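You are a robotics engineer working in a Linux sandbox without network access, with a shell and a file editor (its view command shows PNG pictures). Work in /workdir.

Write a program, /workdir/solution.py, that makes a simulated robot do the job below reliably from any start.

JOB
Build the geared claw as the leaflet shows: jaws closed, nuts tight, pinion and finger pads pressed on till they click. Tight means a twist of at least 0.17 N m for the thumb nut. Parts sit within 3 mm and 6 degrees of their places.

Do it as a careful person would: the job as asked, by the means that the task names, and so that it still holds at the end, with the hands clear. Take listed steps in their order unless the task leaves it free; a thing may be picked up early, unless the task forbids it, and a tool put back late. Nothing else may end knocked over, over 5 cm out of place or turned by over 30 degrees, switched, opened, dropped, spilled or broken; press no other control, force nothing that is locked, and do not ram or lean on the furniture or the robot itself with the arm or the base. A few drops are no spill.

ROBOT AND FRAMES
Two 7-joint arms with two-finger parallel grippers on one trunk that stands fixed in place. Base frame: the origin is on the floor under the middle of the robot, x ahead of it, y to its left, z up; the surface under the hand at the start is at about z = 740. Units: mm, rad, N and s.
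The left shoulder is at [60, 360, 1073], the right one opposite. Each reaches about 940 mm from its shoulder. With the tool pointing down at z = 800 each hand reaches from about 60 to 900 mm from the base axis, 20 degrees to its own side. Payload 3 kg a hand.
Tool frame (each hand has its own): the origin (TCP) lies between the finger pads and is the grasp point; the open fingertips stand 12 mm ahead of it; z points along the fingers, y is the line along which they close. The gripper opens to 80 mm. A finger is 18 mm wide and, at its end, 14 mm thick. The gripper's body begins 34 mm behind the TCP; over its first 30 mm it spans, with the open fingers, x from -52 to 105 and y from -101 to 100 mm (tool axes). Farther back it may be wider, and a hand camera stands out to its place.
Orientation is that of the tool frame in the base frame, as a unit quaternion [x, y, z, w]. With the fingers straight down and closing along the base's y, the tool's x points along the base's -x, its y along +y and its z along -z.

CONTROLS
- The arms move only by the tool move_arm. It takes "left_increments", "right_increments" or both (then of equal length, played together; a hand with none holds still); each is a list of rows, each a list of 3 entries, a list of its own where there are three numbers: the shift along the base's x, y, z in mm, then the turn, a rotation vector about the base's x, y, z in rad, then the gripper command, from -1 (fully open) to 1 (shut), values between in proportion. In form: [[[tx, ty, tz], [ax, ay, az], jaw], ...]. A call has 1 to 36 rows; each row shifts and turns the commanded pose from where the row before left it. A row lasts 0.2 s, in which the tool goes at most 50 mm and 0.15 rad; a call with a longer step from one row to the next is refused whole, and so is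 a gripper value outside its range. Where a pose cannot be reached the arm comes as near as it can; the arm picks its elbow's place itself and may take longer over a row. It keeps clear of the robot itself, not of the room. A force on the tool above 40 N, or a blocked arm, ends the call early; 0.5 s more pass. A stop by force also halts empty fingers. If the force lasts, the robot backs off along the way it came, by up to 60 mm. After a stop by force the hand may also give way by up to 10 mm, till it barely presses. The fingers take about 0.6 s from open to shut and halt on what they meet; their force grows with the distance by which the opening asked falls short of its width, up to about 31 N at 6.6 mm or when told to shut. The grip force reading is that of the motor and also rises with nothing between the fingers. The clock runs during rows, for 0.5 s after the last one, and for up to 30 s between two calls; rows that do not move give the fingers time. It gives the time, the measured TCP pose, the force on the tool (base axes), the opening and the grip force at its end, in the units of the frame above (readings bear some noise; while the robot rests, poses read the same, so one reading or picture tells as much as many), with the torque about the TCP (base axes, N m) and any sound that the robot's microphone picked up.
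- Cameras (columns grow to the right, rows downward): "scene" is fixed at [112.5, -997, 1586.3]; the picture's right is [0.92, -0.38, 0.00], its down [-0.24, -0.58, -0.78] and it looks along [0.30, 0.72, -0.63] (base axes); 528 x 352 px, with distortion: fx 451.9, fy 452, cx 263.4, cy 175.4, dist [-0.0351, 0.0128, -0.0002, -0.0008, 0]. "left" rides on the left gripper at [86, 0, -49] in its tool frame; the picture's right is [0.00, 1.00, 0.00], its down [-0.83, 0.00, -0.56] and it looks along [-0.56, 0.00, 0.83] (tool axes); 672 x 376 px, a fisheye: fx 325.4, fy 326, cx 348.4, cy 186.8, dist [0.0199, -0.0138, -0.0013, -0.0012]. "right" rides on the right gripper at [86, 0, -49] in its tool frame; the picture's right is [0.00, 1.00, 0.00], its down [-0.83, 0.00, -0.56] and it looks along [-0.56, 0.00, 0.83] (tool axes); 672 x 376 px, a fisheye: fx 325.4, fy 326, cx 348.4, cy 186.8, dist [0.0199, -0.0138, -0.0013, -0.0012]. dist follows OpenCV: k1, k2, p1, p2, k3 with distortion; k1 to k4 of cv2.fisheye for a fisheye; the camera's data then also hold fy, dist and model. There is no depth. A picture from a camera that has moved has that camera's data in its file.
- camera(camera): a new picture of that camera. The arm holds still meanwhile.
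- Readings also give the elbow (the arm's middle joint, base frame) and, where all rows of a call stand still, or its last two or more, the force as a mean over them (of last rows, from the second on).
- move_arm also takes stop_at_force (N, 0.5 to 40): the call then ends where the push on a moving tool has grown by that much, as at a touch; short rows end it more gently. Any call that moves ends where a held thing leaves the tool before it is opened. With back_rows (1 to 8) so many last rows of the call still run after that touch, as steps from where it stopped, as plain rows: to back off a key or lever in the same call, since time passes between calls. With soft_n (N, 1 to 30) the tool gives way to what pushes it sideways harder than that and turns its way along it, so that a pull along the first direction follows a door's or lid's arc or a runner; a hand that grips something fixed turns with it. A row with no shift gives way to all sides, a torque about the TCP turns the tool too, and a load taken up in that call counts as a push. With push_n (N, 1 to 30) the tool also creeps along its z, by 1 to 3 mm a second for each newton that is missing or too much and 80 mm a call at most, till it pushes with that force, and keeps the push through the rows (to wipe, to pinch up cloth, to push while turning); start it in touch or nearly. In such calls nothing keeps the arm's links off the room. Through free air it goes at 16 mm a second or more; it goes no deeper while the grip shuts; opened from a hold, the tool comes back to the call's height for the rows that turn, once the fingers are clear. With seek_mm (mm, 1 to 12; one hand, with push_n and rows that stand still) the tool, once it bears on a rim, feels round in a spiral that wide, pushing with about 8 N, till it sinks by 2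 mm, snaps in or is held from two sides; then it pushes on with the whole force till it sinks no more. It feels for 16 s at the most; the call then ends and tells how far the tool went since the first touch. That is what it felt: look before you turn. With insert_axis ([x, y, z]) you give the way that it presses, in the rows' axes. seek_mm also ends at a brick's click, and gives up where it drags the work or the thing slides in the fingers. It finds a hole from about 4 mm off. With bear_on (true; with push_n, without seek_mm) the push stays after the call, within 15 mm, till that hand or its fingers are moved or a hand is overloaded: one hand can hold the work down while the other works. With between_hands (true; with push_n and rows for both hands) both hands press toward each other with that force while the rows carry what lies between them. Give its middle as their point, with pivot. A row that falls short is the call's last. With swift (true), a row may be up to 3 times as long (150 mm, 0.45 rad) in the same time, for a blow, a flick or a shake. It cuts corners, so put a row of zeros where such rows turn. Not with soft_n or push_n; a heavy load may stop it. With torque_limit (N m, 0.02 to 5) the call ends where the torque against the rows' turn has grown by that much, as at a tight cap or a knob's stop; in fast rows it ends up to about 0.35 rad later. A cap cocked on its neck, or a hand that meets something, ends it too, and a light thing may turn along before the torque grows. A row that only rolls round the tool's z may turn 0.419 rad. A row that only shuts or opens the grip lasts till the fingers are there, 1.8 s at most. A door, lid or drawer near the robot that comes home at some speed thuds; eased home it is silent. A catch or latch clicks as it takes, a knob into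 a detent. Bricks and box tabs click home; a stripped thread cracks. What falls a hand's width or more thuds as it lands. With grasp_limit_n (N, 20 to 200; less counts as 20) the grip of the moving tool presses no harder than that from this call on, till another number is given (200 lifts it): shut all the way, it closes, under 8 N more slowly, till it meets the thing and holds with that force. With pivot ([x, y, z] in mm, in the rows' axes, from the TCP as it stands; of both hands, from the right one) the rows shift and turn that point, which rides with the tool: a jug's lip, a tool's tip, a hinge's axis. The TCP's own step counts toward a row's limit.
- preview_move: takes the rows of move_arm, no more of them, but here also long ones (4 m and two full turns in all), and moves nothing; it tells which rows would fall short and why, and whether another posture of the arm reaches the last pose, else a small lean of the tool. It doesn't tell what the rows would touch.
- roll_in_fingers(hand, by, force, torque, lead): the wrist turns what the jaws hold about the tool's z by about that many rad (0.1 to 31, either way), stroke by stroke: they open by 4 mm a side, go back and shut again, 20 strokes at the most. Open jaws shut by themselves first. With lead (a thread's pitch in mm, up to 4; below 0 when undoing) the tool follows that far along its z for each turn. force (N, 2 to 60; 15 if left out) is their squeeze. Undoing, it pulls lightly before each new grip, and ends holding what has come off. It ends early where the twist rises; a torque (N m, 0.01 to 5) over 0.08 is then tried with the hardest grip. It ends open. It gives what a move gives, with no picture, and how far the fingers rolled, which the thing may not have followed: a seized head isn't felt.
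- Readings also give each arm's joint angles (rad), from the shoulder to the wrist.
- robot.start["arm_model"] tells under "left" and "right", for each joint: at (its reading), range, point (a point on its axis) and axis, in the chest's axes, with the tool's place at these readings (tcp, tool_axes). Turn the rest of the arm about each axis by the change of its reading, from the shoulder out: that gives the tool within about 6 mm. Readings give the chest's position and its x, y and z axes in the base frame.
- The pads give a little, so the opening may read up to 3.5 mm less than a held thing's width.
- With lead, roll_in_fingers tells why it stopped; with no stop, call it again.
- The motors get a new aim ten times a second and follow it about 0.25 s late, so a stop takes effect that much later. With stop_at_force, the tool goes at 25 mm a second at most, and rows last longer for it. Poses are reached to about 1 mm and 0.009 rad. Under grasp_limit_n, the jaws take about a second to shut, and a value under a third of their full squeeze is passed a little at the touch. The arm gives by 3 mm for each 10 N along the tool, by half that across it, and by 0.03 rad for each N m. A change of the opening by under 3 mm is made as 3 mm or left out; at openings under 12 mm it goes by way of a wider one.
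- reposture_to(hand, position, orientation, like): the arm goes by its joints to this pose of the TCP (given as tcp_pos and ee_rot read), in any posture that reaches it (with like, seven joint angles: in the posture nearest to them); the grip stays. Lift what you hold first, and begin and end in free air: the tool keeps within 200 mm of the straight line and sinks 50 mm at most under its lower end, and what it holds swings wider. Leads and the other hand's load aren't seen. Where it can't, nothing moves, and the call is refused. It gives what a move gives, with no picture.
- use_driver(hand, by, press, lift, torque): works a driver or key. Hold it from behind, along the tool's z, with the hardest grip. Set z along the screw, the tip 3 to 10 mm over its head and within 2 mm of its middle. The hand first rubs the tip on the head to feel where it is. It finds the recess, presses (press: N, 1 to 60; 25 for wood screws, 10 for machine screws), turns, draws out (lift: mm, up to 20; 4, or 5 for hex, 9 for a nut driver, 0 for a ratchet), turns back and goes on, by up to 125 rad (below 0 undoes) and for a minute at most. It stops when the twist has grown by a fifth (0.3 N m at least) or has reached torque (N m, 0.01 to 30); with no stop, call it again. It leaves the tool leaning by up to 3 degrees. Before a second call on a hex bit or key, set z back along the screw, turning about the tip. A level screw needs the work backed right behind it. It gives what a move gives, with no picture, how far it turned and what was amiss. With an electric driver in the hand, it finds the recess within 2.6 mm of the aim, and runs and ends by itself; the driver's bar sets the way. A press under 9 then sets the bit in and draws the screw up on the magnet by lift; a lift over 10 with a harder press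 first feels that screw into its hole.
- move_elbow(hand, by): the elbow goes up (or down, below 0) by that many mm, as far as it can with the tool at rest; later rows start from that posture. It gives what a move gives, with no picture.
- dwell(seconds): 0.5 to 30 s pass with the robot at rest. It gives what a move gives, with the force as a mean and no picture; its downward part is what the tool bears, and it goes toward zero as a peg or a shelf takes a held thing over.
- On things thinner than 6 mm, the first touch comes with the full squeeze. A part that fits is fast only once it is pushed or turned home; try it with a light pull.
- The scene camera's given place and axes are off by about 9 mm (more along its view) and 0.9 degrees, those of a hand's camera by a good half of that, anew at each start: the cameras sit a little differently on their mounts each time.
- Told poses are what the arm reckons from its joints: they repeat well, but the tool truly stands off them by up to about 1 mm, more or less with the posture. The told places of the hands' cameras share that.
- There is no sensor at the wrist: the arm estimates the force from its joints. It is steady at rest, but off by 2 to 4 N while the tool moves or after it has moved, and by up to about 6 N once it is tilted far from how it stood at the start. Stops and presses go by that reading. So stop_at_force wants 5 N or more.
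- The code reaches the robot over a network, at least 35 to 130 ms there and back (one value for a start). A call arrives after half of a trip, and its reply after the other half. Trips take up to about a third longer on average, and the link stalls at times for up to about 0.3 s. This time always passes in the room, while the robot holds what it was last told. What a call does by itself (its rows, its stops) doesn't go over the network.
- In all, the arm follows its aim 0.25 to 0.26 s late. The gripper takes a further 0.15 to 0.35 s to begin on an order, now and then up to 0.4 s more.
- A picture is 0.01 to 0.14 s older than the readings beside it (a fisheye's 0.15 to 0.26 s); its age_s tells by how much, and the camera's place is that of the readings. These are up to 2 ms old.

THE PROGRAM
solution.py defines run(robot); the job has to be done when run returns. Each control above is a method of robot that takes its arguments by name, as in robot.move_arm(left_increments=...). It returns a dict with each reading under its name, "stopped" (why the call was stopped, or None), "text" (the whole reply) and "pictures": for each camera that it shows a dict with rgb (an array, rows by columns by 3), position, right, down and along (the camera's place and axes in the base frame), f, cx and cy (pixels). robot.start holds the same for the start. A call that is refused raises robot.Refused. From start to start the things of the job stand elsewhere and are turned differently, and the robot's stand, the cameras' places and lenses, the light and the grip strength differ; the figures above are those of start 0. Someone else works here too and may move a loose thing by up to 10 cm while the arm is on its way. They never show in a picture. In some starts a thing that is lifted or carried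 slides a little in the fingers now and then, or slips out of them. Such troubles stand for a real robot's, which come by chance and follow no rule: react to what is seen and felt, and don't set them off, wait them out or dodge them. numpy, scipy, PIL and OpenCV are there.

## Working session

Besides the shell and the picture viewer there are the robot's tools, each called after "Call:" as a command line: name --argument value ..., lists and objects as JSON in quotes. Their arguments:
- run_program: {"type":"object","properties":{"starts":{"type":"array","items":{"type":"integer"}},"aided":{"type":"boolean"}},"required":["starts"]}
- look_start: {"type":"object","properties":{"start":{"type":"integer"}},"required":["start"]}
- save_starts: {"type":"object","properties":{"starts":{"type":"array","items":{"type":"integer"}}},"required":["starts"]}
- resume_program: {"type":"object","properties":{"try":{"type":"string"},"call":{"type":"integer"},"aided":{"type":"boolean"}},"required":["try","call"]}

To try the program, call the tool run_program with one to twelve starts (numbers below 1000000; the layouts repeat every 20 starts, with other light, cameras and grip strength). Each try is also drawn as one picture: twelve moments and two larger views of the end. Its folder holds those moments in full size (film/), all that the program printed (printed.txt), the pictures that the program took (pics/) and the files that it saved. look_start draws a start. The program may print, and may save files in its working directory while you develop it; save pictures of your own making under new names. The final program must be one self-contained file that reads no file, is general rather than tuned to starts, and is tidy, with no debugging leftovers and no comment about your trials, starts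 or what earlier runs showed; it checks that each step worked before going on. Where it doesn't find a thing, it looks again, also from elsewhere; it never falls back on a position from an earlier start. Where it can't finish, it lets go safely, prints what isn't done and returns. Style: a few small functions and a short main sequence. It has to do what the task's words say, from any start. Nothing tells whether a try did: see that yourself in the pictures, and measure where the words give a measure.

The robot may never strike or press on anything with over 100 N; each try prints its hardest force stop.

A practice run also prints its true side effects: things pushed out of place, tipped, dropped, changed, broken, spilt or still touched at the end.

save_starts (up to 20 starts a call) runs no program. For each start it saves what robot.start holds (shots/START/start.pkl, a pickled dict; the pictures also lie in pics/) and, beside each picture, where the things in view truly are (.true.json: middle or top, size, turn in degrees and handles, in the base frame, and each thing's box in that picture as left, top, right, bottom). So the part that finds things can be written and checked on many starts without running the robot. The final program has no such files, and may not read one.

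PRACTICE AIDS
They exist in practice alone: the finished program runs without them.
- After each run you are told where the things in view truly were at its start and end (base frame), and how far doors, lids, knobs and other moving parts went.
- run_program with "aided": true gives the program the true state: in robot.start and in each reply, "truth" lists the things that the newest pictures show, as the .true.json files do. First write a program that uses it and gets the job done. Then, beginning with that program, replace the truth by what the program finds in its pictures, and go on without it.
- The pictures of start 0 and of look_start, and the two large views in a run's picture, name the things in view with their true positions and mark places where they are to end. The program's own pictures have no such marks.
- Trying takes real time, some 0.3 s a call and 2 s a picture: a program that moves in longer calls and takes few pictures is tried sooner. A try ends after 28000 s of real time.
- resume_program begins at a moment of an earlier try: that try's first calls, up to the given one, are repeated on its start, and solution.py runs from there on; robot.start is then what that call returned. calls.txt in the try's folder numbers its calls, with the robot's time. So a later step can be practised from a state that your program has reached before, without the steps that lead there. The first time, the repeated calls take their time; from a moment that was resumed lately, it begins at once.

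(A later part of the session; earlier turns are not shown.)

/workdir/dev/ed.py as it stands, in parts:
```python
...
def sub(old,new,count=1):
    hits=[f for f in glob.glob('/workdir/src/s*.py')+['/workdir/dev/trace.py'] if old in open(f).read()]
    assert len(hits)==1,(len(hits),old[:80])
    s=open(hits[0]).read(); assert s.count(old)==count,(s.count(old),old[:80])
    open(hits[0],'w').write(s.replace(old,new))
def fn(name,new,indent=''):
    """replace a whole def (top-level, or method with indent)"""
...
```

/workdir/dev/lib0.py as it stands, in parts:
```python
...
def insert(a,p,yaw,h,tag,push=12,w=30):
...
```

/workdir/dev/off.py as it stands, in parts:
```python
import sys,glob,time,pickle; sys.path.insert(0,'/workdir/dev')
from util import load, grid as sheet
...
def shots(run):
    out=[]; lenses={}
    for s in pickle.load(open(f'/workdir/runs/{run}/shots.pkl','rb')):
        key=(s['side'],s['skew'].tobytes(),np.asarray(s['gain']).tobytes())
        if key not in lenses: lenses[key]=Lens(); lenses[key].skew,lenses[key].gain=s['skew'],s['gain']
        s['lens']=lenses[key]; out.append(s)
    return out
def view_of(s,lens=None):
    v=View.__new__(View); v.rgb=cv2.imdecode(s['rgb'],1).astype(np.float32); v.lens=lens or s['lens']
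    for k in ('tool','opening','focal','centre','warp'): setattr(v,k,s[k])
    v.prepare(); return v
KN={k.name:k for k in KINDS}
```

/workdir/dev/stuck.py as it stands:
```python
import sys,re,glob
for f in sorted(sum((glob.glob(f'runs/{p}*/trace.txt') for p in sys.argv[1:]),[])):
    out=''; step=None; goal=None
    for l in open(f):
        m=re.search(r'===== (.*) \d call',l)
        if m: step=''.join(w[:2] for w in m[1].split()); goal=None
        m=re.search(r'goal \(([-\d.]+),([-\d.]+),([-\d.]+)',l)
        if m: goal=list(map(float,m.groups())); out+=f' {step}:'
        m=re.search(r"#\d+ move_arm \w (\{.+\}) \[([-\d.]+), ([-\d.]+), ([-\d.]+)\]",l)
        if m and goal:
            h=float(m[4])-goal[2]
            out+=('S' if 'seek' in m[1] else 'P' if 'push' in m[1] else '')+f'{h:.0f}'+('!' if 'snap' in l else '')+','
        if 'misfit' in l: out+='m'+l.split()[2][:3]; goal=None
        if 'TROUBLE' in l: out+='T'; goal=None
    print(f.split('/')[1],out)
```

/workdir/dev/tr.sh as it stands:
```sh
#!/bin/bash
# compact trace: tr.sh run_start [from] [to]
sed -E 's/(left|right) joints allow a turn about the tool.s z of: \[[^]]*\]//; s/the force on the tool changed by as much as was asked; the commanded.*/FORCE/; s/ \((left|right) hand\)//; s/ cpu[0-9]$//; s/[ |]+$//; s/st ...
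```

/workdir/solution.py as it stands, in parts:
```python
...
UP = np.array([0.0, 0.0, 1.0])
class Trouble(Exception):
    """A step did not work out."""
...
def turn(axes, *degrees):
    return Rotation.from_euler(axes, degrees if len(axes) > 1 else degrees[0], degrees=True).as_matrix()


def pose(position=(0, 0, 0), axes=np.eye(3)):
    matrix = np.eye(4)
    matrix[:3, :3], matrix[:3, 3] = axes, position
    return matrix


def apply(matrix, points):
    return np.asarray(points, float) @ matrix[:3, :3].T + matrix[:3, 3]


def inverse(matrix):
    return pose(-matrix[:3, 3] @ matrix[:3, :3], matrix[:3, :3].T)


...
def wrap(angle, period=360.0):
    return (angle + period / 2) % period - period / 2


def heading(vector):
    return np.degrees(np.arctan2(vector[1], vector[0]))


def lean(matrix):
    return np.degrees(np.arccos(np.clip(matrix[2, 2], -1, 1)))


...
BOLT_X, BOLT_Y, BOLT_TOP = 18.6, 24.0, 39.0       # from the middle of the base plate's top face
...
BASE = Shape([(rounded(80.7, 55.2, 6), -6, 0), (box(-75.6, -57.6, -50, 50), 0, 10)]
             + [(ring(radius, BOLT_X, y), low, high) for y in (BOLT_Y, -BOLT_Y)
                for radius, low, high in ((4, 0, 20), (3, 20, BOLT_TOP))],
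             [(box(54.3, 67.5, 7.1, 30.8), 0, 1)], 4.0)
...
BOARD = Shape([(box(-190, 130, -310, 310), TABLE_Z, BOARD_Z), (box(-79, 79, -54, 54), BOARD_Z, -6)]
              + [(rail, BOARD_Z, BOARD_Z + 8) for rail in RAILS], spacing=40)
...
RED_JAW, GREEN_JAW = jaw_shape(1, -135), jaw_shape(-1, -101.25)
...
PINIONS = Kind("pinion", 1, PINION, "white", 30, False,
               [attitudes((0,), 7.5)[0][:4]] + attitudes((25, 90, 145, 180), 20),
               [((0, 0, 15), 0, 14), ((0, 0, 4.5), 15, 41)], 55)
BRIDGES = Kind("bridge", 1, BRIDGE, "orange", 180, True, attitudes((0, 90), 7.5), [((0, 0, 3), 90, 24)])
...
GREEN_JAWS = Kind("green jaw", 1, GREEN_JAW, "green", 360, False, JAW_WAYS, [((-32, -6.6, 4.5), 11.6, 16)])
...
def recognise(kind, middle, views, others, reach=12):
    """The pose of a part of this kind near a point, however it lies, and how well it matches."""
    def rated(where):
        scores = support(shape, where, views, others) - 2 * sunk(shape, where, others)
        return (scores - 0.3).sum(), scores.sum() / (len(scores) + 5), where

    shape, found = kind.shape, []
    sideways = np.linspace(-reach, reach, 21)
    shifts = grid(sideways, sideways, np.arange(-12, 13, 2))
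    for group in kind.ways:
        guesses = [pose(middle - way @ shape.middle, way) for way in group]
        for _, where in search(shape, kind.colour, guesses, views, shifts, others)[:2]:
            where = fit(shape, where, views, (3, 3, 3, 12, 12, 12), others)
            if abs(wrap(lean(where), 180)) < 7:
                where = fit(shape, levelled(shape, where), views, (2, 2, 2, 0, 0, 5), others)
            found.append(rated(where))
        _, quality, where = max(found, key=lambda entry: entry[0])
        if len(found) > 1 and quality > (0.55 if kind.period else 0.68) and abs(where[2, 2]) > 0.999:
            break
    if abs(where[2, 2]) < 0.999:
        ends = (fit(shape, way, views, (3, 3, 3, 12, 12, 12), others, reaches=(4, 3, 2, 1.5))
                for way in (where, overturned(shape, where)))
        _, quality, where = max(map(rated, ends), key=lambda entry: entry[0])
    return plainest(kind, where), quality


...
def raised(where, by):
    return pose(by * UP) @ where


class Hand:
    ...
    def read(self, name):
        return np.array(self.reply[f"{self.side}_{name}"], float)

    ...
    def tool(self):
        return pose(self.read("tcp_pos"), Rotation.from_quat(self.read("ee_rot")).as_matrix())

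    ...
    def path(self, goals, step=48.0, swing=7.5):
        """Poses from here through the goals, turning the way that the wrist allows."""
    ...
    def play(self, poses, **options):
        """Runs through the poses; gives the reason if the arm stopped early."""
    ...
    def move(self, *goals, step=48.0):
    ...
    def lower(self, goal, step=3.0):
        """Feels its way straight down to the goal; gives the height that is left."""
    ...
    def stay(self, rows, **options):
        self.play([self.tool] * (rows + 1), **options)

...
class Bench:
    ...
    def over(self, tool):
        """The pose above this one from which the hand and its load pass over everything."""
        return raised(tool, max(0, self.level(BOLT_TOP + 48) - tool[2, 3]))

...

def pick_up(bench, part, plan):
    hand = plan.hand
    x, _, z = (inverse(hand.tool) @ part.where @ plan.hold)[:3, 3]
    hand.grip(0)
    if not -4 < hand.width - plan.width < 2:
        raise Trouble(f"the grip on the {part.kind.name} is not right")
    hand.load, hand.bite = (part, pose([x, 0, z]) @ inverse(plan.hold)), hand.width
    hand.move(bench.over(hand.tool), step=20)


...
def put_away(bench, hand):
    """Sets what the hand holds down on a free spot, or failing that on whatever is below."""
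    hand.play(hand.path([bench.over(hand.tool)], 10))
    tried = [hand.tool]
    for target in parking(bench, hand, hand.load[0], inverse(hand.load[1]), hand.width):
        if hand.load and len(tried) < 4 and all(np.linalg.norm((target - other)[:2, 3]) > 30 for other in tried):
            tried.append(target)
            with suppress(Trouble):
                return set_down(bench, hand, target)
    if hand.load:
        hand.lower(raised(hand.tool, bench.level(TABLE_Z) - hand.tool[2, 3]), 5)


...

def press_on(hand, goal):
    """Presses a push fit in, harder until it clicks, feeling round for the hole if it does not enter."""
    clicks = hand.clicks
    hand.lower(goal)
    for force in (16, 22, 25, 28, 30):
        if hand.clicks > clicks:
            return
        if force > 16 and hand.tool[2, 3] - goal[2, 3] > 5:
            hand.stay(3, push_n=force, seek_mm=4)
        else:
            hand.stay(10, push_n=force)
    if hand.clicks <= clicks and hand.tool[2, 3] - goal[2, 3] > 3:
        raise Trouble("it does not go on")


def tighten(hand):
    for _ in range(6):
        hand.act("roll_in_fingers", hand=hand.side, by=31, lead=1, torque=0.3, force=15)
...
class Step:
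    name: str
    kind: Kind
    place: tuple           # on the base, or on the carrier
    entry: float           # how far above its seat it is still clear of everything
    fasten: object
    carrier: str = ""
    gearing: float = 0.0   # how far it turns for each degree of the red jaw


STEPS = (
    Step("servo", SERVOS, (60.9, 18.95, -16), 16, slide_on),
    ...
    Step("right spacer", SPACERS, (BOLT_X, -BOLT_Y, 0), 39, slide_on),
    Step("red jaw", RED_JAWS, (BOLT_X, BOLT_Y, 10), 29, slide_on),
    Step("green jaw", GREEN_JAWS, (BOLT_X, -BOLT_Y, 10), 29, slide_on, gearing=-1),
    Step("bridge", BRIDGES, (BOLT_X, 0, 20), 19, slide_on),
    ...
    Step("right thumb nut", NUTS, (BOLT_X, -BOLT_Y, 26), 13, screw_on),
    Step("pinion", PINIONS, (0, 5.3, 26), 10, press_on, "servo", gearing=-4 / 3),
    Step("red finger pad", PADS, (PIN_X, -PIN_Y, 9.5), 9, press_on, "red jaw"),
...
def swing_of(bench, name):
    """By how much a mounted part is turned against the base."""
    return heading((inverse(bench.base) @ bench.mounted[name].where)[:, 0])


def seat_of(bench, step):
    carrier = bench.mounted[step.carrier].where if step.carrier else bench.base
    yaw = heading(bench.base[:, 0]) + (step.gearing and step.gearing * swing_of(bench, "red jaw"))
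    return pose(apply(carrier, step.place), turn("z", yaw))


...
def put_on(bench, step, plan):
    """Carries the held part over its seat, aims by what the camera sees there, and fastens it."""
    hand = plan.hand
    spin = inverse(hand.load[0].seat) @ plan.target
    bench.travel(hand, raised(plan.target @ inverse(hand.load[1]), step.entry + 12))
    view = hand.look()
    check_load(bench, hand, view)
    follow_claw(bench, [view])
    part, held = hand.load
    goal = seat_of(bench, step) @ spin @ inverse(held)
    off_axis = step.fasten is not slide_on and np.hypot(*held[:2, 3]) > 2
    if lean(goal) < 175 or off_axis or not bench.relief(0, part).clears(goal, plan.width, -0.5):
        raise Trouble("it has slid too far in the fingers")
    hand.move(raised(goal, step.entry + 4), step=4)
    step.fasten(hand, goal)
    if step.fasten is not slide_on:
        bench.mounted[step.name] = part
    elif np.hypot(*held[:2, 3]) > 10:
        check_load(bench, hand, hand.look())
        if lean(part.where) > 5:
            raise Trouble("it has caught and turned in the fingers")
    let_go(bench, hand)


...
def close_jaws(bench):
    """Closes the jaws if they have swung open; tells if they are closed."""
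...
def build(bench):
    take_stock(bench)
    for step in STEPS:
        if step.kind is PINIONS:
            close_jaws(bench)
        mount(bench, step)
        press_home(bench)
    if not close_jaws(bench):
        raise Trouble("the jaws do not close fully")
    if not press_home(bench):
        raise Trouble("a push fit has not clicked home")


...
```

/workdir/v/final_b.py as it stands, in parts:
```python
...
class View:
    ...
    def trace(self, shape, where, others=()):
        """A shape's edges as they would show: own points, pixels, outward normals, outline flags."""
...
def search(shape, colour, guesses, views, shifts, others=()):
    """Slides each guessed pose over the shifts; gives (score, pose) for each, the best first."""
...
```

```bash
cd /workdir; cp solution.py v/traced_028.py; cat dev/ed.py; cat > /tmp/e.py <<'E'
import sys; sys.path.insert(0,'/workdir/dev')
from ed import *
sub('''            if abs(wrap(lean(where), 180)) < 7:''','''            if abs(wrap(lean(where), 180)) < min(7, 200 / shape.radius):''')
sub('''def pick_up(bench, part, plan):''','''def lift(bench, hand):
    """Lifts the load clear. On a bolt it is first set straight, or it would jam and take the base along."""
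    part, held = hand.load
    where, way = hand.tool @ held, [hand.tool]
    if np.hypot(*(where - part.seat)[:2, 3]) < 5 and 1.5 < lean(where) < 25:
        rise = (part.kind.shape.skin[:, :2] @ where[2, :2]).max()
        way.append(pose(where[:3, 3] + rise * UP, turn("z", heading(where[:, 0]))) @ inverse(held))
    hand.move(*way[1:], bench.over(way[-1]), step=10)


def pick_up(bench, part, plan):''')
sub('''    hand.load, hand.bite = (part, pose([x, 0, z]) @ inverse(plan.hold)), hand.width
    hand.move(bench.over(hand.tool), step=20)''','''    hand.load, hand.bite = (part, pose([x, 0, z]) @ inverse(plan.hold)), hand.width
    lift(bench, hand)''')
sub('''    hand.play(hand.path([bench.over(hand.tool)], 10))
    tried = [hand.tool]''','''    lift(bench, hand)
    tried = [hand.tool]''')
fn('press_on','''def press_on(hand, goal):
    """Presses a push fit in, harder until it clicks, feeling round for the hole if it does not enter."""
    clicks = hand.clicks
    hand.lower(goal)
    for force in (16, 22, 25, 28, 30):
        if hand.clicks > clicks:
            return
        *aside, height = (hand.tool - goal)[:3, 3]
        if force == 16 or height < 3.5:
            hand.stay(10, push_n=force)
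            continue
        if np.hypot(*aside) > 3:
            hand.move(raised(hand.tool, 3), raised(goal, height + 3), step=3)
        hand.stay(3, push_n=force, seek_mm=4)
    if hand.clicks <= clicks and hand.tool[2, 3] - goal[2, 3] > 3:
        raise Trouble("it does not go on")
''')
sub('''    gearing: float = 0.0   # how far it turns for each degree of the red jaw


STEPS = (''','''    yaw: object = lambda red: 0    # its turn on the base, given that of the red jaw


AJAR = 2.0    # the jaws go on this far open, so that one tip does not land on the other
STEPS = (''')
sub('''(BOLT_X, BOLT_Y, 10), 29, slide_on),''','''(BOLT_X, BOLT_Y, 10), 29, slide_on, yaw=lambda red: -AJAR),''')
sub('''slide_on, gearing=-1),''','''slide_on, yaw=lambda red: max(-red, AJAR / 2)),''')
sub('''"servo", gearing=-4 / 3),''','''"servo", yaw=lambda red: -4 / 3 * red),''')
sub('''    yaw = heading(bench.base[:, 0]) + (step.gearing and step.gearing * swing_of(bench, "red jaw"))
''','''    yaw = heading(bench.base[:, 0]) + step.yaw(swing_of(bench, "red jaw") if "red jaw" in bench.mounted else 0)
''')
sub('''        if lean(part.where) > 5:
            raise Trouble("it has caught''','''        if lean(part.where) > 10:
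            raise Trouble("it has caught''')
sub('''        if step.kind is PINIONS:
            close_jaws(bench)''','''        if step.kind in (BRIDGES, PINIONS):
            close_jaws(bench)''')
E
python3 /tmp/e.py; cat dev/build.sh
cat > /tmp/t.py <<'E'
exec(open('/workdir/dev/off.py').read())
S=shots('028_start146')
ex=[s for s in S if s['tag']=='examine' and 860<s['clock']<1520]
print([(int(s['clock']),s['side']) for s in ex])
for k in range(0,len(ex),4):
    vs=[view_of(s) for s in ex[k:k+4]]; s=ex[k]
    parts=[(KN[n].shape,w) for n,w in s['parts'] if n!='green jaw']; g=[w for n,w in s['parts'] if n=='green jaw'][0]
    mid=apply(g,GREEN_JAW.middle)
    others=[(BOARD,s['base']),(BASE,s['base'])]+[(sh,w) for sh,w in parts if np.linalg.norm(apply(w,sh.middle)-mid)<sh.radius+80]
    for n in (2,4):
        w,q=recognise(GREEN_JAWS,mid,vs[:n],others); print(n,w[:3,3],round(lean(w),1),round(q,2))
E
python3 /tmp/t.py
```

```text
import glob
def sub(old,new,count=1):
    hits=[f for f in glob.glob('/workdir/src/s*.py')+['/workdir/dev/trace.py'] if old in open(f).read()]
    assert len(hits)==1,(len(hits),old[:80])
    s=open(hits[0]).read(); assert s.count(old)==count,(s.count(old),old[:80])
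    open(hits[0],'w').write(s.replace(old,new))
def fn(name,new,indent=''):
    """replace a whole def (top-level, or method with indent)"""
    import re
    pat=re.compile(r'^'+indent+r'def '+name+r'\(.*?(?=^\n*'+(r'(?:    (?:def |@)|\S)' if indent else r'\S')+r'|\Z)',re.S|re.M)
    hits=[f for f in glob.glob('/workdir/src/s*.py') if pat.search(open(f).read())]
    assert len(hits)==1,(len(hits),name)
    s=open(hits[0]).read(); ms=list(pat.finditer(s)); assert len(ms)==1
    m=ms[0]; body=s[m.start():m.end()]; tail=body[len(body.rstrip('\n')):]
    open(hits[0],'w').write(s[:m.start()]+new.strip('\n')+tail+s[m.end():])
#!/bin/bash
cd /workdir; cat src/s[0-9]*.py > solution.py; [ "$1" = final ] || cat dev/trace.py >> solution.py; python3 -c "
import ast; ast.parse(open('solution.py').read())"; wc -l solution.py
[(898, 'right'), (902, 'right'), (925, 'right'), (959, 'right'), (1078, 'right'), (1083, 'right'), (1111, 'right'), (1150, 'right'), (1269, 'right'), (1274, 'right'), (1303, 'right'), (1337, 'right'), (1459, 'right'), (1464, 'right'), (1484, 'right'), (1513, 'right')]
2 [ 488.27 -144.61  789.52] 6.1 0.67
4 [ 488.36 -144.67  789.52] 5.9 0.65
2 [ 488.27 -144.61  789.5 ] 6.2 0.67
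4 [ 488.38 -144.7   789.58] 5.7 0.67
2 [ 488.21 -144.7   789.78] 6.2 0.67
4 [ 488.37 -144.75  789.7 ] 5.6 0.65
2 [ 488.22 -144.68  789.34] 6.2 0.68
4 [ 488.37 -144.86  789.47] 5.6 0.66
```

```bash
cd /workdir; cat > /tmp/e.py <<'E'
import sys; sys.path.insert(0,'/workdir/dev')
from ed import *
sub('1.5 < lean(where) < 25','1.5 < lean(where) < 15')
E
python3 /tmp/e.py; dev/build.sh; python3 -c "
import solution as s
print([ (x.name, x.yaw(0.5)) for x in s.STEPS])"; rm -f trace.txt joints.txt
```

```text
1663 solution.py
[('servo', 0), ('left spacer', 0), ('right spacer', 0), ('red jaw', -2.0), ('green jaw', 1.0), ('bridge', 0), ('left thumb nut', 0), ('right thumb nut', 0), ('pinion', -0.6666666666666666), ('red finger pad', 0), ('green finger pad', 0)]
```

Call:
run_program --starts '[146,157,153,160,161,162,163,164]' --aided true

```text
start 146: the program ran to its end; ended at 1296 s after 380 calls; force stops 0; side effects: none; picture: runs/029_start146/film.png
truly, at the start (base frame, mm): micro servo middle [580.0, -164.0, 770.0], turned 73.0 degrees; bridge plate middle [355.0, -340.0, 765.0], turned -90.0 degrees; red jaw middle [496.0, 70.0, 771.0], turned -90.0 degrees; nylon spacer middle [576.0, 130.0, 759.0], turned -168.0 degrees; green jaw middle [496.0, -310.0, 771.0], turned -90.0 degrees; nylon spacer middle [405.0, 165.0, 759.0], turned 0.0 degrees; white pinion middle [334.0, -183.0, 764.0], turned 153.0 degrees; thumb nut middle [268.0, -66.0, 746.0], turned 159.0 degrees; finger pad middle [444.0, -15.0, 761.0], turned -5.0 degrees; thumb nut middle [425.0, -246.0, 760.0], turned -103.0 degrees; finger pad middle [536.0, -5.0, 761.0], turned -73.0 degrees; claw base middle [470.0, -120.0, 786.0], turned -90.0 degrees; geared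 claw leaflet middle [762.0, -167.0, 873.0], turned -92.0 degrees; claw project board middle [440.0, -120.0, 751.0], turned -90.0 degrees; orange t-shirt middle [912.0, 301.0, 1085.0], its own corners (two of the hem, then the upper outer ends) [[885.0, 343.0, 1051.0], [922.0, 304.0, 1051.0], [888.0, 192.0, 1051.0], [878.0, 270.0, 1051.0]], the middle of its top edge [897.0, 279.0, 1120.0], 16% lying open
truly, at the end (base frame, mm): bridge plate middle [489.0, -120.0, 801.0], turned -89.0 degrees; red jaw middle [455.0, -96.0, 798.0], turned -90.0 degrees; green jaw middle [456.0, -144.0, 798.0], turned -90.0 degrees; white pinion middle [532.0, -96.0, 798.0], turned 121.0 degrees; thumb nut middle [489.0, -144.0, 811.0], turned 161.0 degrees; finger pad middle [403.0, -111.0, 805.0], turned -7.0 degrees; thumb nut middle [489.0, -96.0, 811.0], turned -69.0 degrees; finger pad middle [404.0, -129.0, 805.0], turned -72.0 degrees
left spacer: the spacer has moved
The claw is built.

start 157: the program ran to its end; ended at 1109 s after 324 calls; force stops 0; side effects: none; picture: runs/029_start157/film.png
truly, at the start (base frame, mm): micro servo middle [703.0, 119.0, 770.0], turned -13.0 degrees; bridge plate middle [555.0, -240.0, 765.0], turned -90.0 degrees; red jaw middle [696.0, 170.0, 771.0], turned -90.0 degrees; nylon spacer middle [612.0, 243.0, 759.0], turned 16.0 degrees; green jaw middle [696.0, -210.0, 771.0], turned -90.0 degrees; nylon spacer middle [482.0, 151.0, 759.0], turned -158.0 degrees; white pinion middle [740.0, -130.0, 764.0], turned -90.0 degrees; thumb nut middle [534.0, -148.0, 760.0], turned -25.0 degrees; finger pad middle [631.0, 114.0, 761.0], turned -85.0 degrees; thumb nut middle [457.0, -233.0, 746.0],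 turned 66.0 degrees; finger pad middle [778.0, 81.0, 761.0], turned 168.0 degrees; claw base middle [670.0, -20.0, 786.0], turned -90.0 degrees; claw project board middle [640.0, -20.0, 751.0], turned -90.0 degrees; geared claw leaflet middle [930.0, -65.0, 873.0], turned -88.0 degrees
truly, at the end (base frame, mm): bridge plate middle [690.0, -20.0, 801.0], turned -90.0 degrees; red jaw middle [657.0, 4.0, 798.0], turned -90.0 degrees; green jaw middle [656.0, -44.0, 798.0], turned -91.0 degrees; white pinion middle [733.0, 4.0, 798.0], turned -91.0 degrees; thumb nut middle [690.0, 4.0, 811.0], turned -50.0 degrees; finger pad middle [604.0, -11.0, 805.0], turned -85.0 degrees; thumb nut middle [690.0, -44.0, 811.0], turned 44.0 degrees; finger pad middle [604.0, -28.0, 805.0], turned 77.0 degrees
The claw is built.

start 153: the program ran to its end; ended at 1298 s after 398 calls; force stops 0; side effects: none; picture: runs/029_start153/film.png
truly, at the start (base frame, mm): micro servo middle [583.0, -100.0, 770.0], turned 59.0 degrees; bridge plate middle [355.0, -290.0, 765.0], turned -90.0 degrees; red jaw middle [496.0, 120.0, 771.0], turned -90.0 degrees; nylon spacer middle [494.0, 175.0, 759.0], turned -10.0 degrees; green jaw middle [496.0, -260.0, 771.0], turned -90.0 degrees; nylon spacer middle [257.0, -178.0, 745.0], turned -178.0 degrees; white pinion middle [438.0, -162.0, 764.0], turned 174.0 degrees; thumb nut middle [314.0, -212.0, 760.0], turned -170.0 degrees; finger pad middle [474.0, 65.0, 761.0], turned -86.0 degrees; thumb nut middle [492.0, -180.0, 760.0], turned -176.0 degrees; finger pad middle [579.0, -36.0, 761.0], turned -15.0 degrees; purple t-shirt middle [918.0, -400.0, 1085.0], its own corners (two of the hem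, then the upper outer ends) [[969.0, -411.0, 1052.0], [963.0, -374.0, 1051.0], [891.0, -341.0, 1051.0], [924.0, -512.0, 1057.0]], the middle of its top edge [869.0, -413.0, 1051.0], 17% lying open; orange t-shirt middle [912.0, 351.0, 1085.0], its own corners (two of the hem, then the upper outer ends) [[885.0, 393.0, 1051.0], [922.0, 354.0, 1051.0], [888.0, 242.0, 1051.0], [878.0, 320.0, 1051.0]], the middle of its top edge [897.0, 329.0, 1120.0], 16% lying open; geared claw leaflet middle [774.0, -24.0, 873.0], turned -80.0 degrees; claw base middle [470.0, -70.0, 786.0], turned -90.0 degrees; claw project board middle [440.0, -70.0, 751.0], turned -90.0 degrees
truly, at the end (base frame, mm): micro servo middle [532.0, -50.0, 778.0], turned -89.0 degrees; bridge plate middle [489.0, -70.0, 801.0], turned -90.0 degrees; red jaw middle [455.0, -47.0, 798.0], turned -89.0 degrees; green jaw middle [456.0, -94.0, 798.0], turned -89.0 degrees; white pinion middle [532.0, -45.0, 798.0], turned 120.0 degrees; thumb nut middle [489.0, -94.0, 811.0], turned -171.0 degrees; finger pad middle [404.0, -63.0, 805.0], turned -84.0 degrees; thumb nut middle [489.0, -46.0, 811.0], turned -169.0 degrees; finger pad middle [404.0, -80.0, 805.0], turned -19.0 degrees
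green finger pad: it has slid too far in the fingers
The claw is built.

start 160: the program ran to its end; ended at 1207 s after 358 calls; force stops 0; side effects: none; picture: runs/029_start160/film.png
truly, at the start (base frame, mm): micro servo middle [508.0, 9.0, 770.0], turned 103.0 degrees; bridge plate middle [355.0, -340.0, 765.0], turned -90.0 degrees; red jaw middle [496.0, 70.0, 771.0], turned -90.0 degrees; nylon spacer middle [305.0, 36.0, 759.0], turned -141.0 degrees; green jaw middle [496.0, -310.0, 771.0], turned -90.0 degrees; nylon spacer middle [354.0, 170.0, 759.0], turned -56.0 degrees; white pinion middle [540.0, -230.0, 764.0], turned -90.0 degrees; thumb nut middle [264.0, -208.0, 746.0], turned 109.0 degrees; finger pad middle [429.0, 17.0, 761.0], turned -142.0 degrees; thumb nut middle [311.0, -100.0, 760.0], turned 11.0 degrees; finger pad middle [390.0, -5.0, 761.0], turned 90.0 degrees; orange t-shirt middle [912.0, 301.0, 1085.0], its own corners (two of the hem, then the upper outer ends) [[885.0, 343.0, 1051.0], [922.0, 304.0, 1051.0], [888.0, 192.0, 1051.0], [878.0, 270.0, 1051.0]], the middle of its top edge [897.0, 279.0, 1120.0], 16% lying open; claw base middle [470.0, -120.0, 786.0], turned -90.0 degrees; claw project board middle [440.0, -120.0, 751.0], turned -90.0 degrees; geared claw leaflet middle [775.0, -108.0, 873.0], turned -73.0 degrees
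truly, at the end (base frame, mm): bridge plate middle [488.0, -120.0, 801.0], turned -90.0 degrees; red jaw middle [454.0, -97.0, 798.0], turned -89.0 degrees; green jaw middle [454.0, -144.0, 798.0], turned -90.0 degrees; white pinion middle [531.0, -96.0, 798.0], turned -150.0 degrees; thumb nut middle [488.0, -144.0, 811.0], turned 116.0 degrees; finger pad middle [402.0, -129.0, 805.0], turned -111.0 degrees; thumb nut middle [488.0, -96.0, 811.0], turned 17.0 degrees; finger pad middle [402.0, -112.0, 805.0], turned 122.0 degrees
The claw is built.

start 161: the program ran to its end; ended at 1128 s after 331 calls; force stops 0; side effects: none; picture: runs/029_start161/film.png
truly, at the start (base frame, mm): micro servo middle [675.0, 138.0, 770.0], turned -19.0 degrees; bridge plate middle [455.0, -190.0, 765.0], turned -90.0 degrees; red jaw middle [596.0, 220.0, 771.0], turned -90.0 degrees; nylon spacer middle [512.0, 256.0, 759.0], turned 175.0 degrees; green jaw middle [596.0, -160.0, 771.0], turned -90.0 degrees; nylon spacer middle [381.0, -23.0, 759.0], turned 0.0 degrees; white pinion middle [444.0, 62.0, 764.0], turned 36.0 degrees; thumb nut middle [690.0, -155.0, 760.0], turned -144.0 degrees; finger pad middle [545.0, 166.0, 761.0], turned 108.0 degrees; thumb nut middle [698.0, -107.0, 760.0], turned 29.0 degrees; finger pad middle [499.0, 134.0, 761.0], turned -2.0 degrees; claw base middle [570.0, 30.0, 786.0], turned -90.0 degrees; claw project board middle [540.0, 30.0, 751.0], turned -90.0 degrees; geared claw leaflet middle [869.0, 63.0, 873.0], turned -87.0 degrees
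truly, at the end (base frame, mm): bridge plate middle [590.0, 31.0, 801.0], turned -90.0 degrees; red jaw middle [557.0, 55.0, 798.0], turned -90.0 degrees; green jaw middle [557.0, 8.0, 798.0], turned -91.0 degrees; white pinion middle [633.0, 55.0, 798.0], turned 120.0 degrees; thumb nut middle [590.0, 7.0, 811.0], turned -139.0 degrees; finger pad middle [505.0, 24.0, 805.0], turned 78.0 degrees; thumb nut middle [590.0, 55.0, 811.0], turned 3.0 degrees; finger pad middle [504.0, 41.0, 805.0], turned 28.0 degrees
The claw is built.

start 162: the program ran to its end; ended at 1423 s after 405 calls; force stops 0; side effects: none; picture: runs/029_start162/film.png
truly, at the start (base frame, mm): micro servo middle [495.0, 149.0, 770.0], turned -101.0 degrees; bridge plate middle [355.0, -190.0, 765.0], turned -90.0 degrees; red jaw middle [496.0, 220.0, 771.0], turned -90.0 degrees; nylon spacer middle [403.0, 276.0, 759.0], turned 69.0 degrees; green jaw middle [496.0, -160.0, 771.0], turned -90.0 degrees; nylon spacer middle [524.0, 272.0, 759.0], turned 3.0 degrees; white pinion middle [325.0, -70.0, 764.0], turned -21.0 degrees; thumb nut middle [610.0, -144.0, 751.0], turned -179.0 degrees; finger pad middle [460.0, 145.0, 761.0], turned 90.0 degrees; thumb nut middle [441.0, -232.0, 760.0], turned -175.0 degrees; finger pad middle [390.0, 145.0, 761.0], turned 90.0 degrees; purple t-shirt middle [918.0, -300.0, 1085.0], its own corners (two of the hem, then the upper outer ends) [[969.0, -311.0, 1052.0], [963.0, -274.0, 1051.0], [891.0, -241.0, 1051.0], [924.0, -411.0, 1057.0]], the middle of its top edge [870.0, -313.0, 1051.0], 17% lying open; geared claw leaflet middle [769.0, -26.0, 873.0], turned -101.0 degrees; orange t-shirt middle [912.0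, 451.0, 1085.0], its own corners (two of the hem, then the upper outer ends) [[885.0, 493.0, 1051.0], [922.0, 454.0, 1051.0], [888.0, 342.0, 1051.0], [878.0, 420.0, 1051.0]], the middle of its top edge [897.0, 429.0, 1120.0], 16% lying open; claw base middle [470.0, 30.0, 786.0], turned -90.0 degrees; claw project board middle [440.0, 30.0, 751.0], turned -90.0 degrees
truly, at the end (base frame, mm): micro servo middle [531.0, 48.0, 778.0], turned -90.0 degrees; bridge plate middle [488.0, 29.0, 801.0], turned -90.0 degrees; red jaw middle [454.0, 53.0, 798.0], turned -90.0 degrees; green jaw middle [454.0, 5.0, 798.0], turned -90.0 degrees; white pinion middle [531.0, 53.0, 798.0], turned 58.0 degrees; thumb nut middle [488.0, 53.0, 811.0], turned 177.0 degrees; finger pad middle [402.0, 20.0, 805.0], turned 121.0 degrees; thumb nut middle [488.0, 5.0, 811.0], turned 139.0 degrees; finger pad middle [402.0, 38.0, 805.0], turned 89.0 degrees
right thumb nut: the thumb nut has moved
The claw is built.

start 163: the program ran to its end; ended at 1479 s after 455 calls; force stops 0; side effects: none; picture: runs/029_start163/film.png
truly, at the start (base frame, mm): micro servo middle [781.0, 12.0, 770.0], turned 90.0 degrees; bridge plate middle [555.0, -240.0, 765.0], turned -90.0 degrees; red jaw middle [696.0, 170.0, 771.0], turned -90.0 degrees; nylon spacer middle [457.0, -9.0, 745.0], turned 39.0 degrees; green jaw middle [696.0, -210.0, 771.0], turned -90.0 degrees; nylon spacer middle [554.0, 320.0, 745.0], turned 172.0 degrees; white pinion middle [740.0, -130.0, 764.0], turned -90.0 degrees; thumb nut middle [466.0, -146.0, 752.0], turned -94.0 degrees; finger pad middle [660.0, 95.0, 761.0], turned 90.0 degrees; thumb nut middle [470.0, -207.0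, 750.0], turned -96.0 degrees; finger pad middle [696.0, 101.0, 761.0], turned -167.0 degrees; claw base middle [670.0, -20.0, 786.0], turned -90.0 degrees; claw project board middle [640.0, -20.0, 751.0], turned -90.0 degrees; geared claw leaflet middle [930.0, -74.0, 873.0], turned -90.0 degrees
truly, at the end (base frame, mm): bridge plate middle [690.0, -20.0, 801.0], turned -89.0 degrees; red jaw middle [656.0, 4.0, 798.0], turned -89.0 degrees; green jaw middle [656.0, -43.0, 798.0], turned -90.0 degrees; white pinion middle [732.0, 5.0, 798.0], turned -89.0 degrees; thumb nut middle [689.0, 4.0, 811.0], turned 148.0 degrees; finger pad middle [604.0, -11.0, 805.0], turned 1.0 degrees; thumb nut middle [690.0, -44.0, 811.0], turned -18.0 degrees; finger pad middle [604.0, -28.0, 805.0], turned -121.0 degrees
green finger pad: it has slid too far in the fingers
The claw is built.

start 164: the program ran to its end; ended at 1720 s after 495 calls; force stops 0; side effects: none; picture: runs/029_start164/film.png
truly, at the start (base frame, mm): micro servo middle [584.0, -42.0, 770.0], turned 92.0 degrees; bridge plate middle [355.0, -240.0, 765.0], turned -90.0 degrees; red jaw middle [496.0, 170.0, 771.0], turned -90.0 degrees; nylon spacer middle [598.0, 168.0, 759.0], turned -162.0 degrees; green jaw middle [496.0, -210.0, 771.0], turned -90.0 degrees; nylon spacer middle [390.0, 173.0, 759.0], turned -134.0 degrees; white pinion middle [334.0, 13.0, 764.0], turned -147.0 degrees; thumb nut middle [397.0, -192.0, 760.0], turned 3.0 degrees; finger pad middle [507.0, 81.0, 761.0], turned -49.0 degrees; thumb nut middle [246.0, 166.0, 746.0], turned 131.0 degrees; finger pad middle [402.0, 120.0, 761.0], turned 29.0 degrees; claw base middle [470.0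, -20.0, 786.0], turned -90.0 degrees; claw project board middle [440.0, -20.0, 751.0], turned -90.0 degrees; geared claw leaflet middle [767.0, -52.0, 873.0], turned -96.0 degrees
truly, at the end (base frame, mm): micro servo middle [532.0, -1.0, 778.0], turned -91.0 degrees; bridge plate middle [489.0, -21.0, 801.0], turned -90.0 degrees; red jaw middle [456.0, 4.0, 798.0], turned -90.0 degrees; green jaw middle [455.0, -44.0, 798.0], turned -91.0 degrees; white pinion middle [532.0, 4.0, 798.0], turned 179.0 degrees; thumb nut middle [490.0, 4.0, 811.0], turned 41.0 degrees; finger pad middle [403.0, -28.0, 805.0], turned -51.0 degrees; thumb nut middle [489.0, -44.0, 811.0], turned 118.0 degrees; finger pad middle [403.0, -11.0, 805.0], turned 28.0 degrees
left spacer: the spacer has moved
right thumb nut: the fingers met something beside the thumb nut
right thumb nut: it has slipped out of the fingers
The claw is built.
```

```bash
cd /workdir; python3 dev/stuck.py 029 | cut -c1-300; cat > dev/pinch.py <<'E'
import sys,re,glob
for f in sorted(sum((glob.glob(f'runs/{p}*/trace.txt') for p in sys.argv[1:]),[])):
    out=''; seq=[]; first=None
    def flush():
        global seq,out
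        if seq: out+=' ['+' > '.join(seq)+']'
        seq=[]
    for l in open(f):
        m=re.search(r'follow_claw.*red\([^|]*\|y([-\d.]+).*gre\([^|]*\|y([-\d.]+)',l)
        r=re.search(r'follow_claw.*red\([^|]*\|y([-\d.]+)',l)
        if r and first is None: first=r[1]
        if m: seq.append(f'{m[1]},{m[2]}')
        elif 'misfit' in l: seq=[]
        elif '=====' in l or ' cpu ' in l: flush()
        elif 'goal' in l or 'TROUBLE' in l: seq=[]
    print(f.split('/')[1],'red',first,out)
E
python3 dev/pinch.py 029; grep -h -A6 "===== green jaw" runs/029*/trace.txt >/dev/null; for f in runs/029*/trace.txt; do awk '/===== green jaw/{p=1} /===== bridge/{p=0} p&&/check_load/{match($0,/rot\[[^]]*\]/); printf "%s", substr($0,RSTART,RLENGTH)}' $f; echo; done
```

```text
029_start146  se:16,-0,m1.3T lesp:0,m0.9 risp:0,m0.4 reja:1,m0.7 grja:10,10,S-0,m0.6 br:0,m0.8 lethnu: lethnu:-1,m0.3 rithnu: rithnu:-1,m0.4 pi:2,P0!,m1.4 refipa:9,9,P8,S-1!,m1.0 grfipa:8,1,P-1!,m1.6
029_start153  se:15,-0,m0.6 lesp:20,0,m0.9 risp:0,m0.8 reja:0,m0.7 grja:10,1,1,m0.3 br:19,0,m0.8 lethnu: lethnu:-1,m1.2 rithnu: rithnu:-0,m0.5 pi:1,P1,P0!,m1.3 refipa:1,P-0!,m1.0T grfipa:9,9,P-1!,m0.7
029_start157  se:-0,m0.5 lesp:21,0,m0.8 risp:0,m0.7 reja:10,0,m0.6 grja:1,1,m0.7 br:0,m0.3 lethnu: lethnu:-1,m0.2 rithnu: rithnu:0,m0.4 pi:2,P1,P0!,m0.8 refipa:7,1,P-1!,m0.9 grfipa:1,P-0!,m1.0
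029_start160  se:-0,m1.1 lesp:22,21,S1,m0.7 risp:1,m0.8 reja:11,1,m0.6 grja:11,10,S1,m0.4 br:0,m0.7 lethnu: lethnu:-2,m0.1 rithnu: rithnu:-1,m0.5 pi:1,P-0!,m0.9 refipa:10,10,P10,S-0!,m0.8 grfipa:1,P-1!,m1.3
029_start161  se:-0,m0.8 lesp:20,0,m0.6 risp:20,1,m0.8 reja:10,1,m0.5 grja:11,0,m0.7 br:0,m0.5 lethnu: lethnu:-0,m0.5 rithnu: rithnu:-2,m0.8 pi:2,2,P2,P0!,m0.8 refipa:9,0,P-1!,m1.1 grfipa:10,10,P9,S0!,m1.3
029_start162  se:16,-0,m0.8 lesp:1,m0.4 risp:1,1,m0.6 reja:10,7,6,S-1,m0.3 grja:10,7,7,S0,m0.5 br:0,m0.4 lethnu: lethnu:-1,m0.5T rithnu: rithnu:-1,m0.8 pi:2,P1,P0!,m1.7 refipa:0,P-1!,m1.4 grfipa:12,P9,S-1!,m1.2
029_start163  se:15,-0,m1.1 lesp:0,m1.0 risp:0,m0.8 reja:10,10,S-1,m0.7 grja:11,10,S0,m0.6 br:0,m0.5 lethnu: lethnu:-0,m0.3 rithnu: rithnu:6,-0,m0.4 pi:2,P1,P-1!,m0.9 refipa:10,1,P0!,m1.1T grfipa:13,P-1!,m1.2
029_start164  se:15,-1,m1.2T lesp:1,m0.4 risp:0,m0.5 reja:1,1,m0.4 grja:10,10,S1,m0.6 br:1,1,m0.7 lethnu: lethnu:-0,m0.5TT rithnu: rithnu:-1,m0.4 pi:2,P1,P1,P0!,m1.2 refipa:0,P0,P-1!,m0.9 grfipa:1,P-0!,m1.4
029_start146 red -2.3  [-2.2,2.2 > 0.2,0.2] [-0.1,0.1] [-0.9,-0.7]
029_start153 red -2.4  [-2.2,2.3 > 0.6,0.2] [1.3,0.7 > 0.8,-0.5] [0.6,0.5]
029_start157 red -1.8  [-1.7,1.5 > 0.3,0.2] [2.1,1.3 > 0.8,-0.6] [0.1,-0.4]
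029_start160 red -2.6  [-2.5,2.7 > -0.3,-0.5] [-0.3,-1.0] [-2.1,-1.3 > 0.7,0.1]
029_start161 red -2.3  [-2.2,2.9 > -0.1,-1.2] [0.7,-1.1 > 0.7,-1.0] [-0.7,-1.0]
029_start162 red -1.7  [-1.5,1.8 > -0.0,0.0] [1.3,0.1 > 1.3,0.1] [-0.4,0.6 > -0.3,0.3]
029_start163 red -2.1  [-2.3,2.3 > -0.2,-0.9] [-0.1,-1.0 > 0.5,-0.8] [-1.0,-1.2 > -1.0,-1.4 > -0.3,-0.6]
029_start164 red -2.3  [-2.6,0.3 > 1.0,-0.1] [1.1,0.3 > 0.7,-0.5] [-0.5,-0.4]
rot[-0.    0.58  0.34]rot[-1.09 -1.6   0.09]
rot[-0.   -0.06  0.21]rot[ 0.   -0.28 -0.07]
rot[ 0.    0.03 -0.13]rot[-0.    0.08  0.14]
rot[-0.    0.38  0.05]rot[-0.35 -3.37 -0.04]
rot[-0.   -0.17  0.11]rot[ 0.   -0.54  0.01]
rot[ 0.   -0.22  0.04]rot[-0.7  -2.88  0.14]
rot[-0.    0.34  0.  ]rot[-0.85 -2.53  0.23]
rot[0.   0.09 0.17]rot[ 0.   -0.28 -0.02]
```

```bash
cd /workdir; W=200 dev/tr.sh 029_start164 | awk '/===== right thumb nut 0/,/===== pinion 0/' | grep -v roll_in; for s in 153 163; do W=180 dev/tr.sh 029_start$s | awk '/===== green finger pad 0/,/===== green finger pad 1/'; done
```

```text
[898] ===== right thumb nut 0 call 272
[938] #281 reposture_to r {} [292.8,211.3,926.4] F [-0.5,1.2,1.4] w 80.0
[943] examine 4 views (246.7,165.9,753.6|y0.0,l180.0) q0.67 fill0.61 cpu19
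[943] make_plan right seats=False pick(243.8,164.2,756.8|[ 30. -35. -0.]) e0.97 place(361.0,202.9,771.1|[160. 49. 0.]) e0.42 grip[ 4. -0. 11.5] lean>96
[967] TROUBLE the fingers met something beside the thumb nut
[974] #292 reposture_to r {} [244.7,165.3,926.3] F [-0.5,-0.4,1.3] w 80.0
[1020] survey pin(333.1,12.5,754.1|y62.6,l0.0) thu(245.9,165.8,753.7|y0.0,l180.0) fin(505.8,80.4,754.1|y0.0,l0.0) fin(402.6,121.6,754.1|y69.7,l9.4) leaflet(671.7,-48.3,739.9|y-4.5,l27.0) cpu18
[1020] ===== right thumb nut 1 call 313
[1075] examine 4 views (246.3,166.2,753.5|y-0.0,l180.0) q0.68 fill0.61 cpu17
[1075] make_plan right seats=False pick(243.4,164.5,756.7|[ 30. -35. 0.]) e0.97 place(361.0,202.9,771.1|[160. 49. 0.]) e0.42 grip[ 4. -0. 11.5] lean>96
[1098] reach_for refit [-0.09 0.07 -0.26]
[1102] pick_up w23.2 held[0.49 0. 6.38]
[1106] #331 reposture_to r {} [243.2,164.4,926.4] F [1.1,-0.8,1.1] w 23.2
[1117] #333 r {'saf': 7} [358.4,203.8,772.0] F [2.1,-0.4,1.0] w 23.2 stopped in row 12: FORCE
[1162] examine 4 views (361.8,204.3,765.2|y160.5,l89.6) q0.55 fill0.82 cpu17
[1162] make_plan left seats=False pick(375.1,199.6,770.9|[-20. 45. -0.]) e0.36 place(372.7,202.2,770.3|[-140. -33. 0.]) e0.61 grip[ 0. -0. 8.] lean>12
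[1182] reach_for refit [ 0.02 -0.11 -0.02]
[1185] #351 l {} [374.8,199.1,839.4] F [1.6,-1.3,-1.5] w 0.0 stopped in row 8: the held thing left the tool; the commanded pose is now the measured one
[1185] TROUBLE it has slipped out of the fingers
[1240] survey pin(333.3,12.5,754.6|y62.4,l0.0) thu(359.0,210.2,754.6|y-0.0,l0.0) fin(401.2,119.3,754.4|y-0.0,l0.0) fin(507.3,81.0,753.5|y0.0,l0.0) leaflet(671.7,-48.3,739.9|y-4.5,l27.0) cpu10
[1240] ===== right thumb nut 2 call 375
[1260] examine 2 views (358.8,210.2,753.5|y0.0,l0.0) q0.75 fill0.74
[1270] make_plan right seats=True pick(358.8,210.2,769.0|[165. 0. -0.]) e0.40 place(487.3,-44.7,819.0|[74. 0. 0.]) e0.11 grip[ 0. -0. 7.] lean>0
[1282] reach_for refit [0.41 0.63 0.42]
[1287] pick_up w22.6 held[ 0.54 -0. 15.67]
[1292] check_load d[-0.72 0.1 -0.41] rot[ 0. -0.05 0. ] m0.68
[1292] follow_claw (469.8,-20.0,778.6|y-0.8,l0.0) ser(61.1,19.0,-16.0|y-1.2,l0.0) red(18.6,23.9,10.0|y1.0,l0.0) gre(18.6,-24.0,10.0|y0.5,l0.0)
[1295] goal (488.1,-44.5,819.8|[74. 0. 0.]) at (488.3,-44.4,837.0|[74. 0. 0.])
[1295] goal (488.1,-44.5,826.8|[74. 0. 0.]) at (488.3,-44.4,837.0|[74. 0. 0.])
[1468] follow_claw (470.7,-20.4,778.2|y-0.8,l0.0) ser(60.5,18.8,-16.0|y-0.6,l0.0) red(18.6,24.0,10.0|y1.2,l0.0) gre(18.7,-24.3,10.0|y0.3,l0.0)
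[1468] misfit 0.42
[1480] follow_claw (471.0,-20.1,778.3|y-0.6,l0.0) ser(60.1,18.4,-16.0|y-0.1,l0.0) red(18.2,23.7,10.0|y1.1,l0.0) gre(18.4,-24.5,10.0|y0.3,l0.0)
[1510] follow_claw (470.0,-20.3,777.7|y-0.8,l0.0) ser(60.1,18.6,-16.0|y0.5,l0.0) red(18.4,23.6,10.0|y0.7,l0.0) gre(18.3,-24.4,10.0|y-0.5,l0.0)
[1510] ===== pinion 0 call 414
[1108] ===== green finger pad 0 call 326
[1126] examine 2 views (578.7,-35.8,753.3|y-0.0,l0.0) q0.65 fill0.89
[1126] make_plan right seats=True pick(578.7,-35.8,767.3|[165. -0. 0.]) e0.61 place(403.6,-79.3,810.9|[76. 0. 0.]) e0.48 grip[ 0. -0. 7.] lean>0
[1140] reach_for refit [-0.03 -0.13 0.39]
[1144] pick_up w14.3 held[ 0.26 -0. 13.94]
[1149] check_load d[-0.8 0.15 -0.19] rot[-0. -0.01 0. ] m0.34
[1149] follow_claw (470.1,-70.2,777.6|y0.6,l0.0) ser(60.4,19.2,-16.0|y-0.2,l0.2) red(19.0,23.5,10.0|y0.4,l0.0) gre(18.6,-24.2,10.0|y-0.5,l0.0)
[1149] TROUBLE it has slid too far in the fingers
[1160] #343 r {'saf': 7} [310.7,10.3,766.7] F [-0.9,1.0,0.7] w 16.2 stopped in row 12: FORCE
[1216] survey fin(310.6,10.9,752.9|y0.0,l0.0) leaflet(678.5,-45.3,739.6|y10.5,l27.0)
[1216] ===== green finger pad 1 call 368
[1256] ===== green finger pad 0 call 364
[1268] examine 2 views (695.5,101.6,753.0|y0.0,l0.0) q0.77 fill0.98
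[1268] make_plan left seats=True pick(695.5,101.6,767.5|[-135. 0. -0.]) e0.57 place(604.6,-27.8,811.3|[-104. -0. 0.]) e0.48 grip[ 0. -0. 7.5] lean>0
[1278] reach_for refit [ 0.1 -0.14 -0.24]
[1283] pick_up w14.3 held[-0.36 -0. 15.43]
[1286] check_load d[-1.13 0.1 -0.35] rot[-0. 0.16 -0. ] m0.48
[1286] follow_claw (671.1,-18.5,777.5|y0.8,l0.0) ser(60.6,19.2,-16.0|y0.3,l0.8) red(19.0,23.9,10.0|y0.0,l0.0) gre(19.0,-24.5,10.0|y-0.6,l0.0)
[1286] TROUBLE it has slid too far in the fingers
[1351] #406 reposture_to l {} [571.7,221.8,992.6] F [2.0,0.2,-0.1] w 79.9
[1354] survey fin(508.7,1.8,752.6|y0.0,l0.0) leaflet(832.2,-79.0,739.6|y0.0,l27.0)
[1354] ===== green finger pad 1 call 408
```

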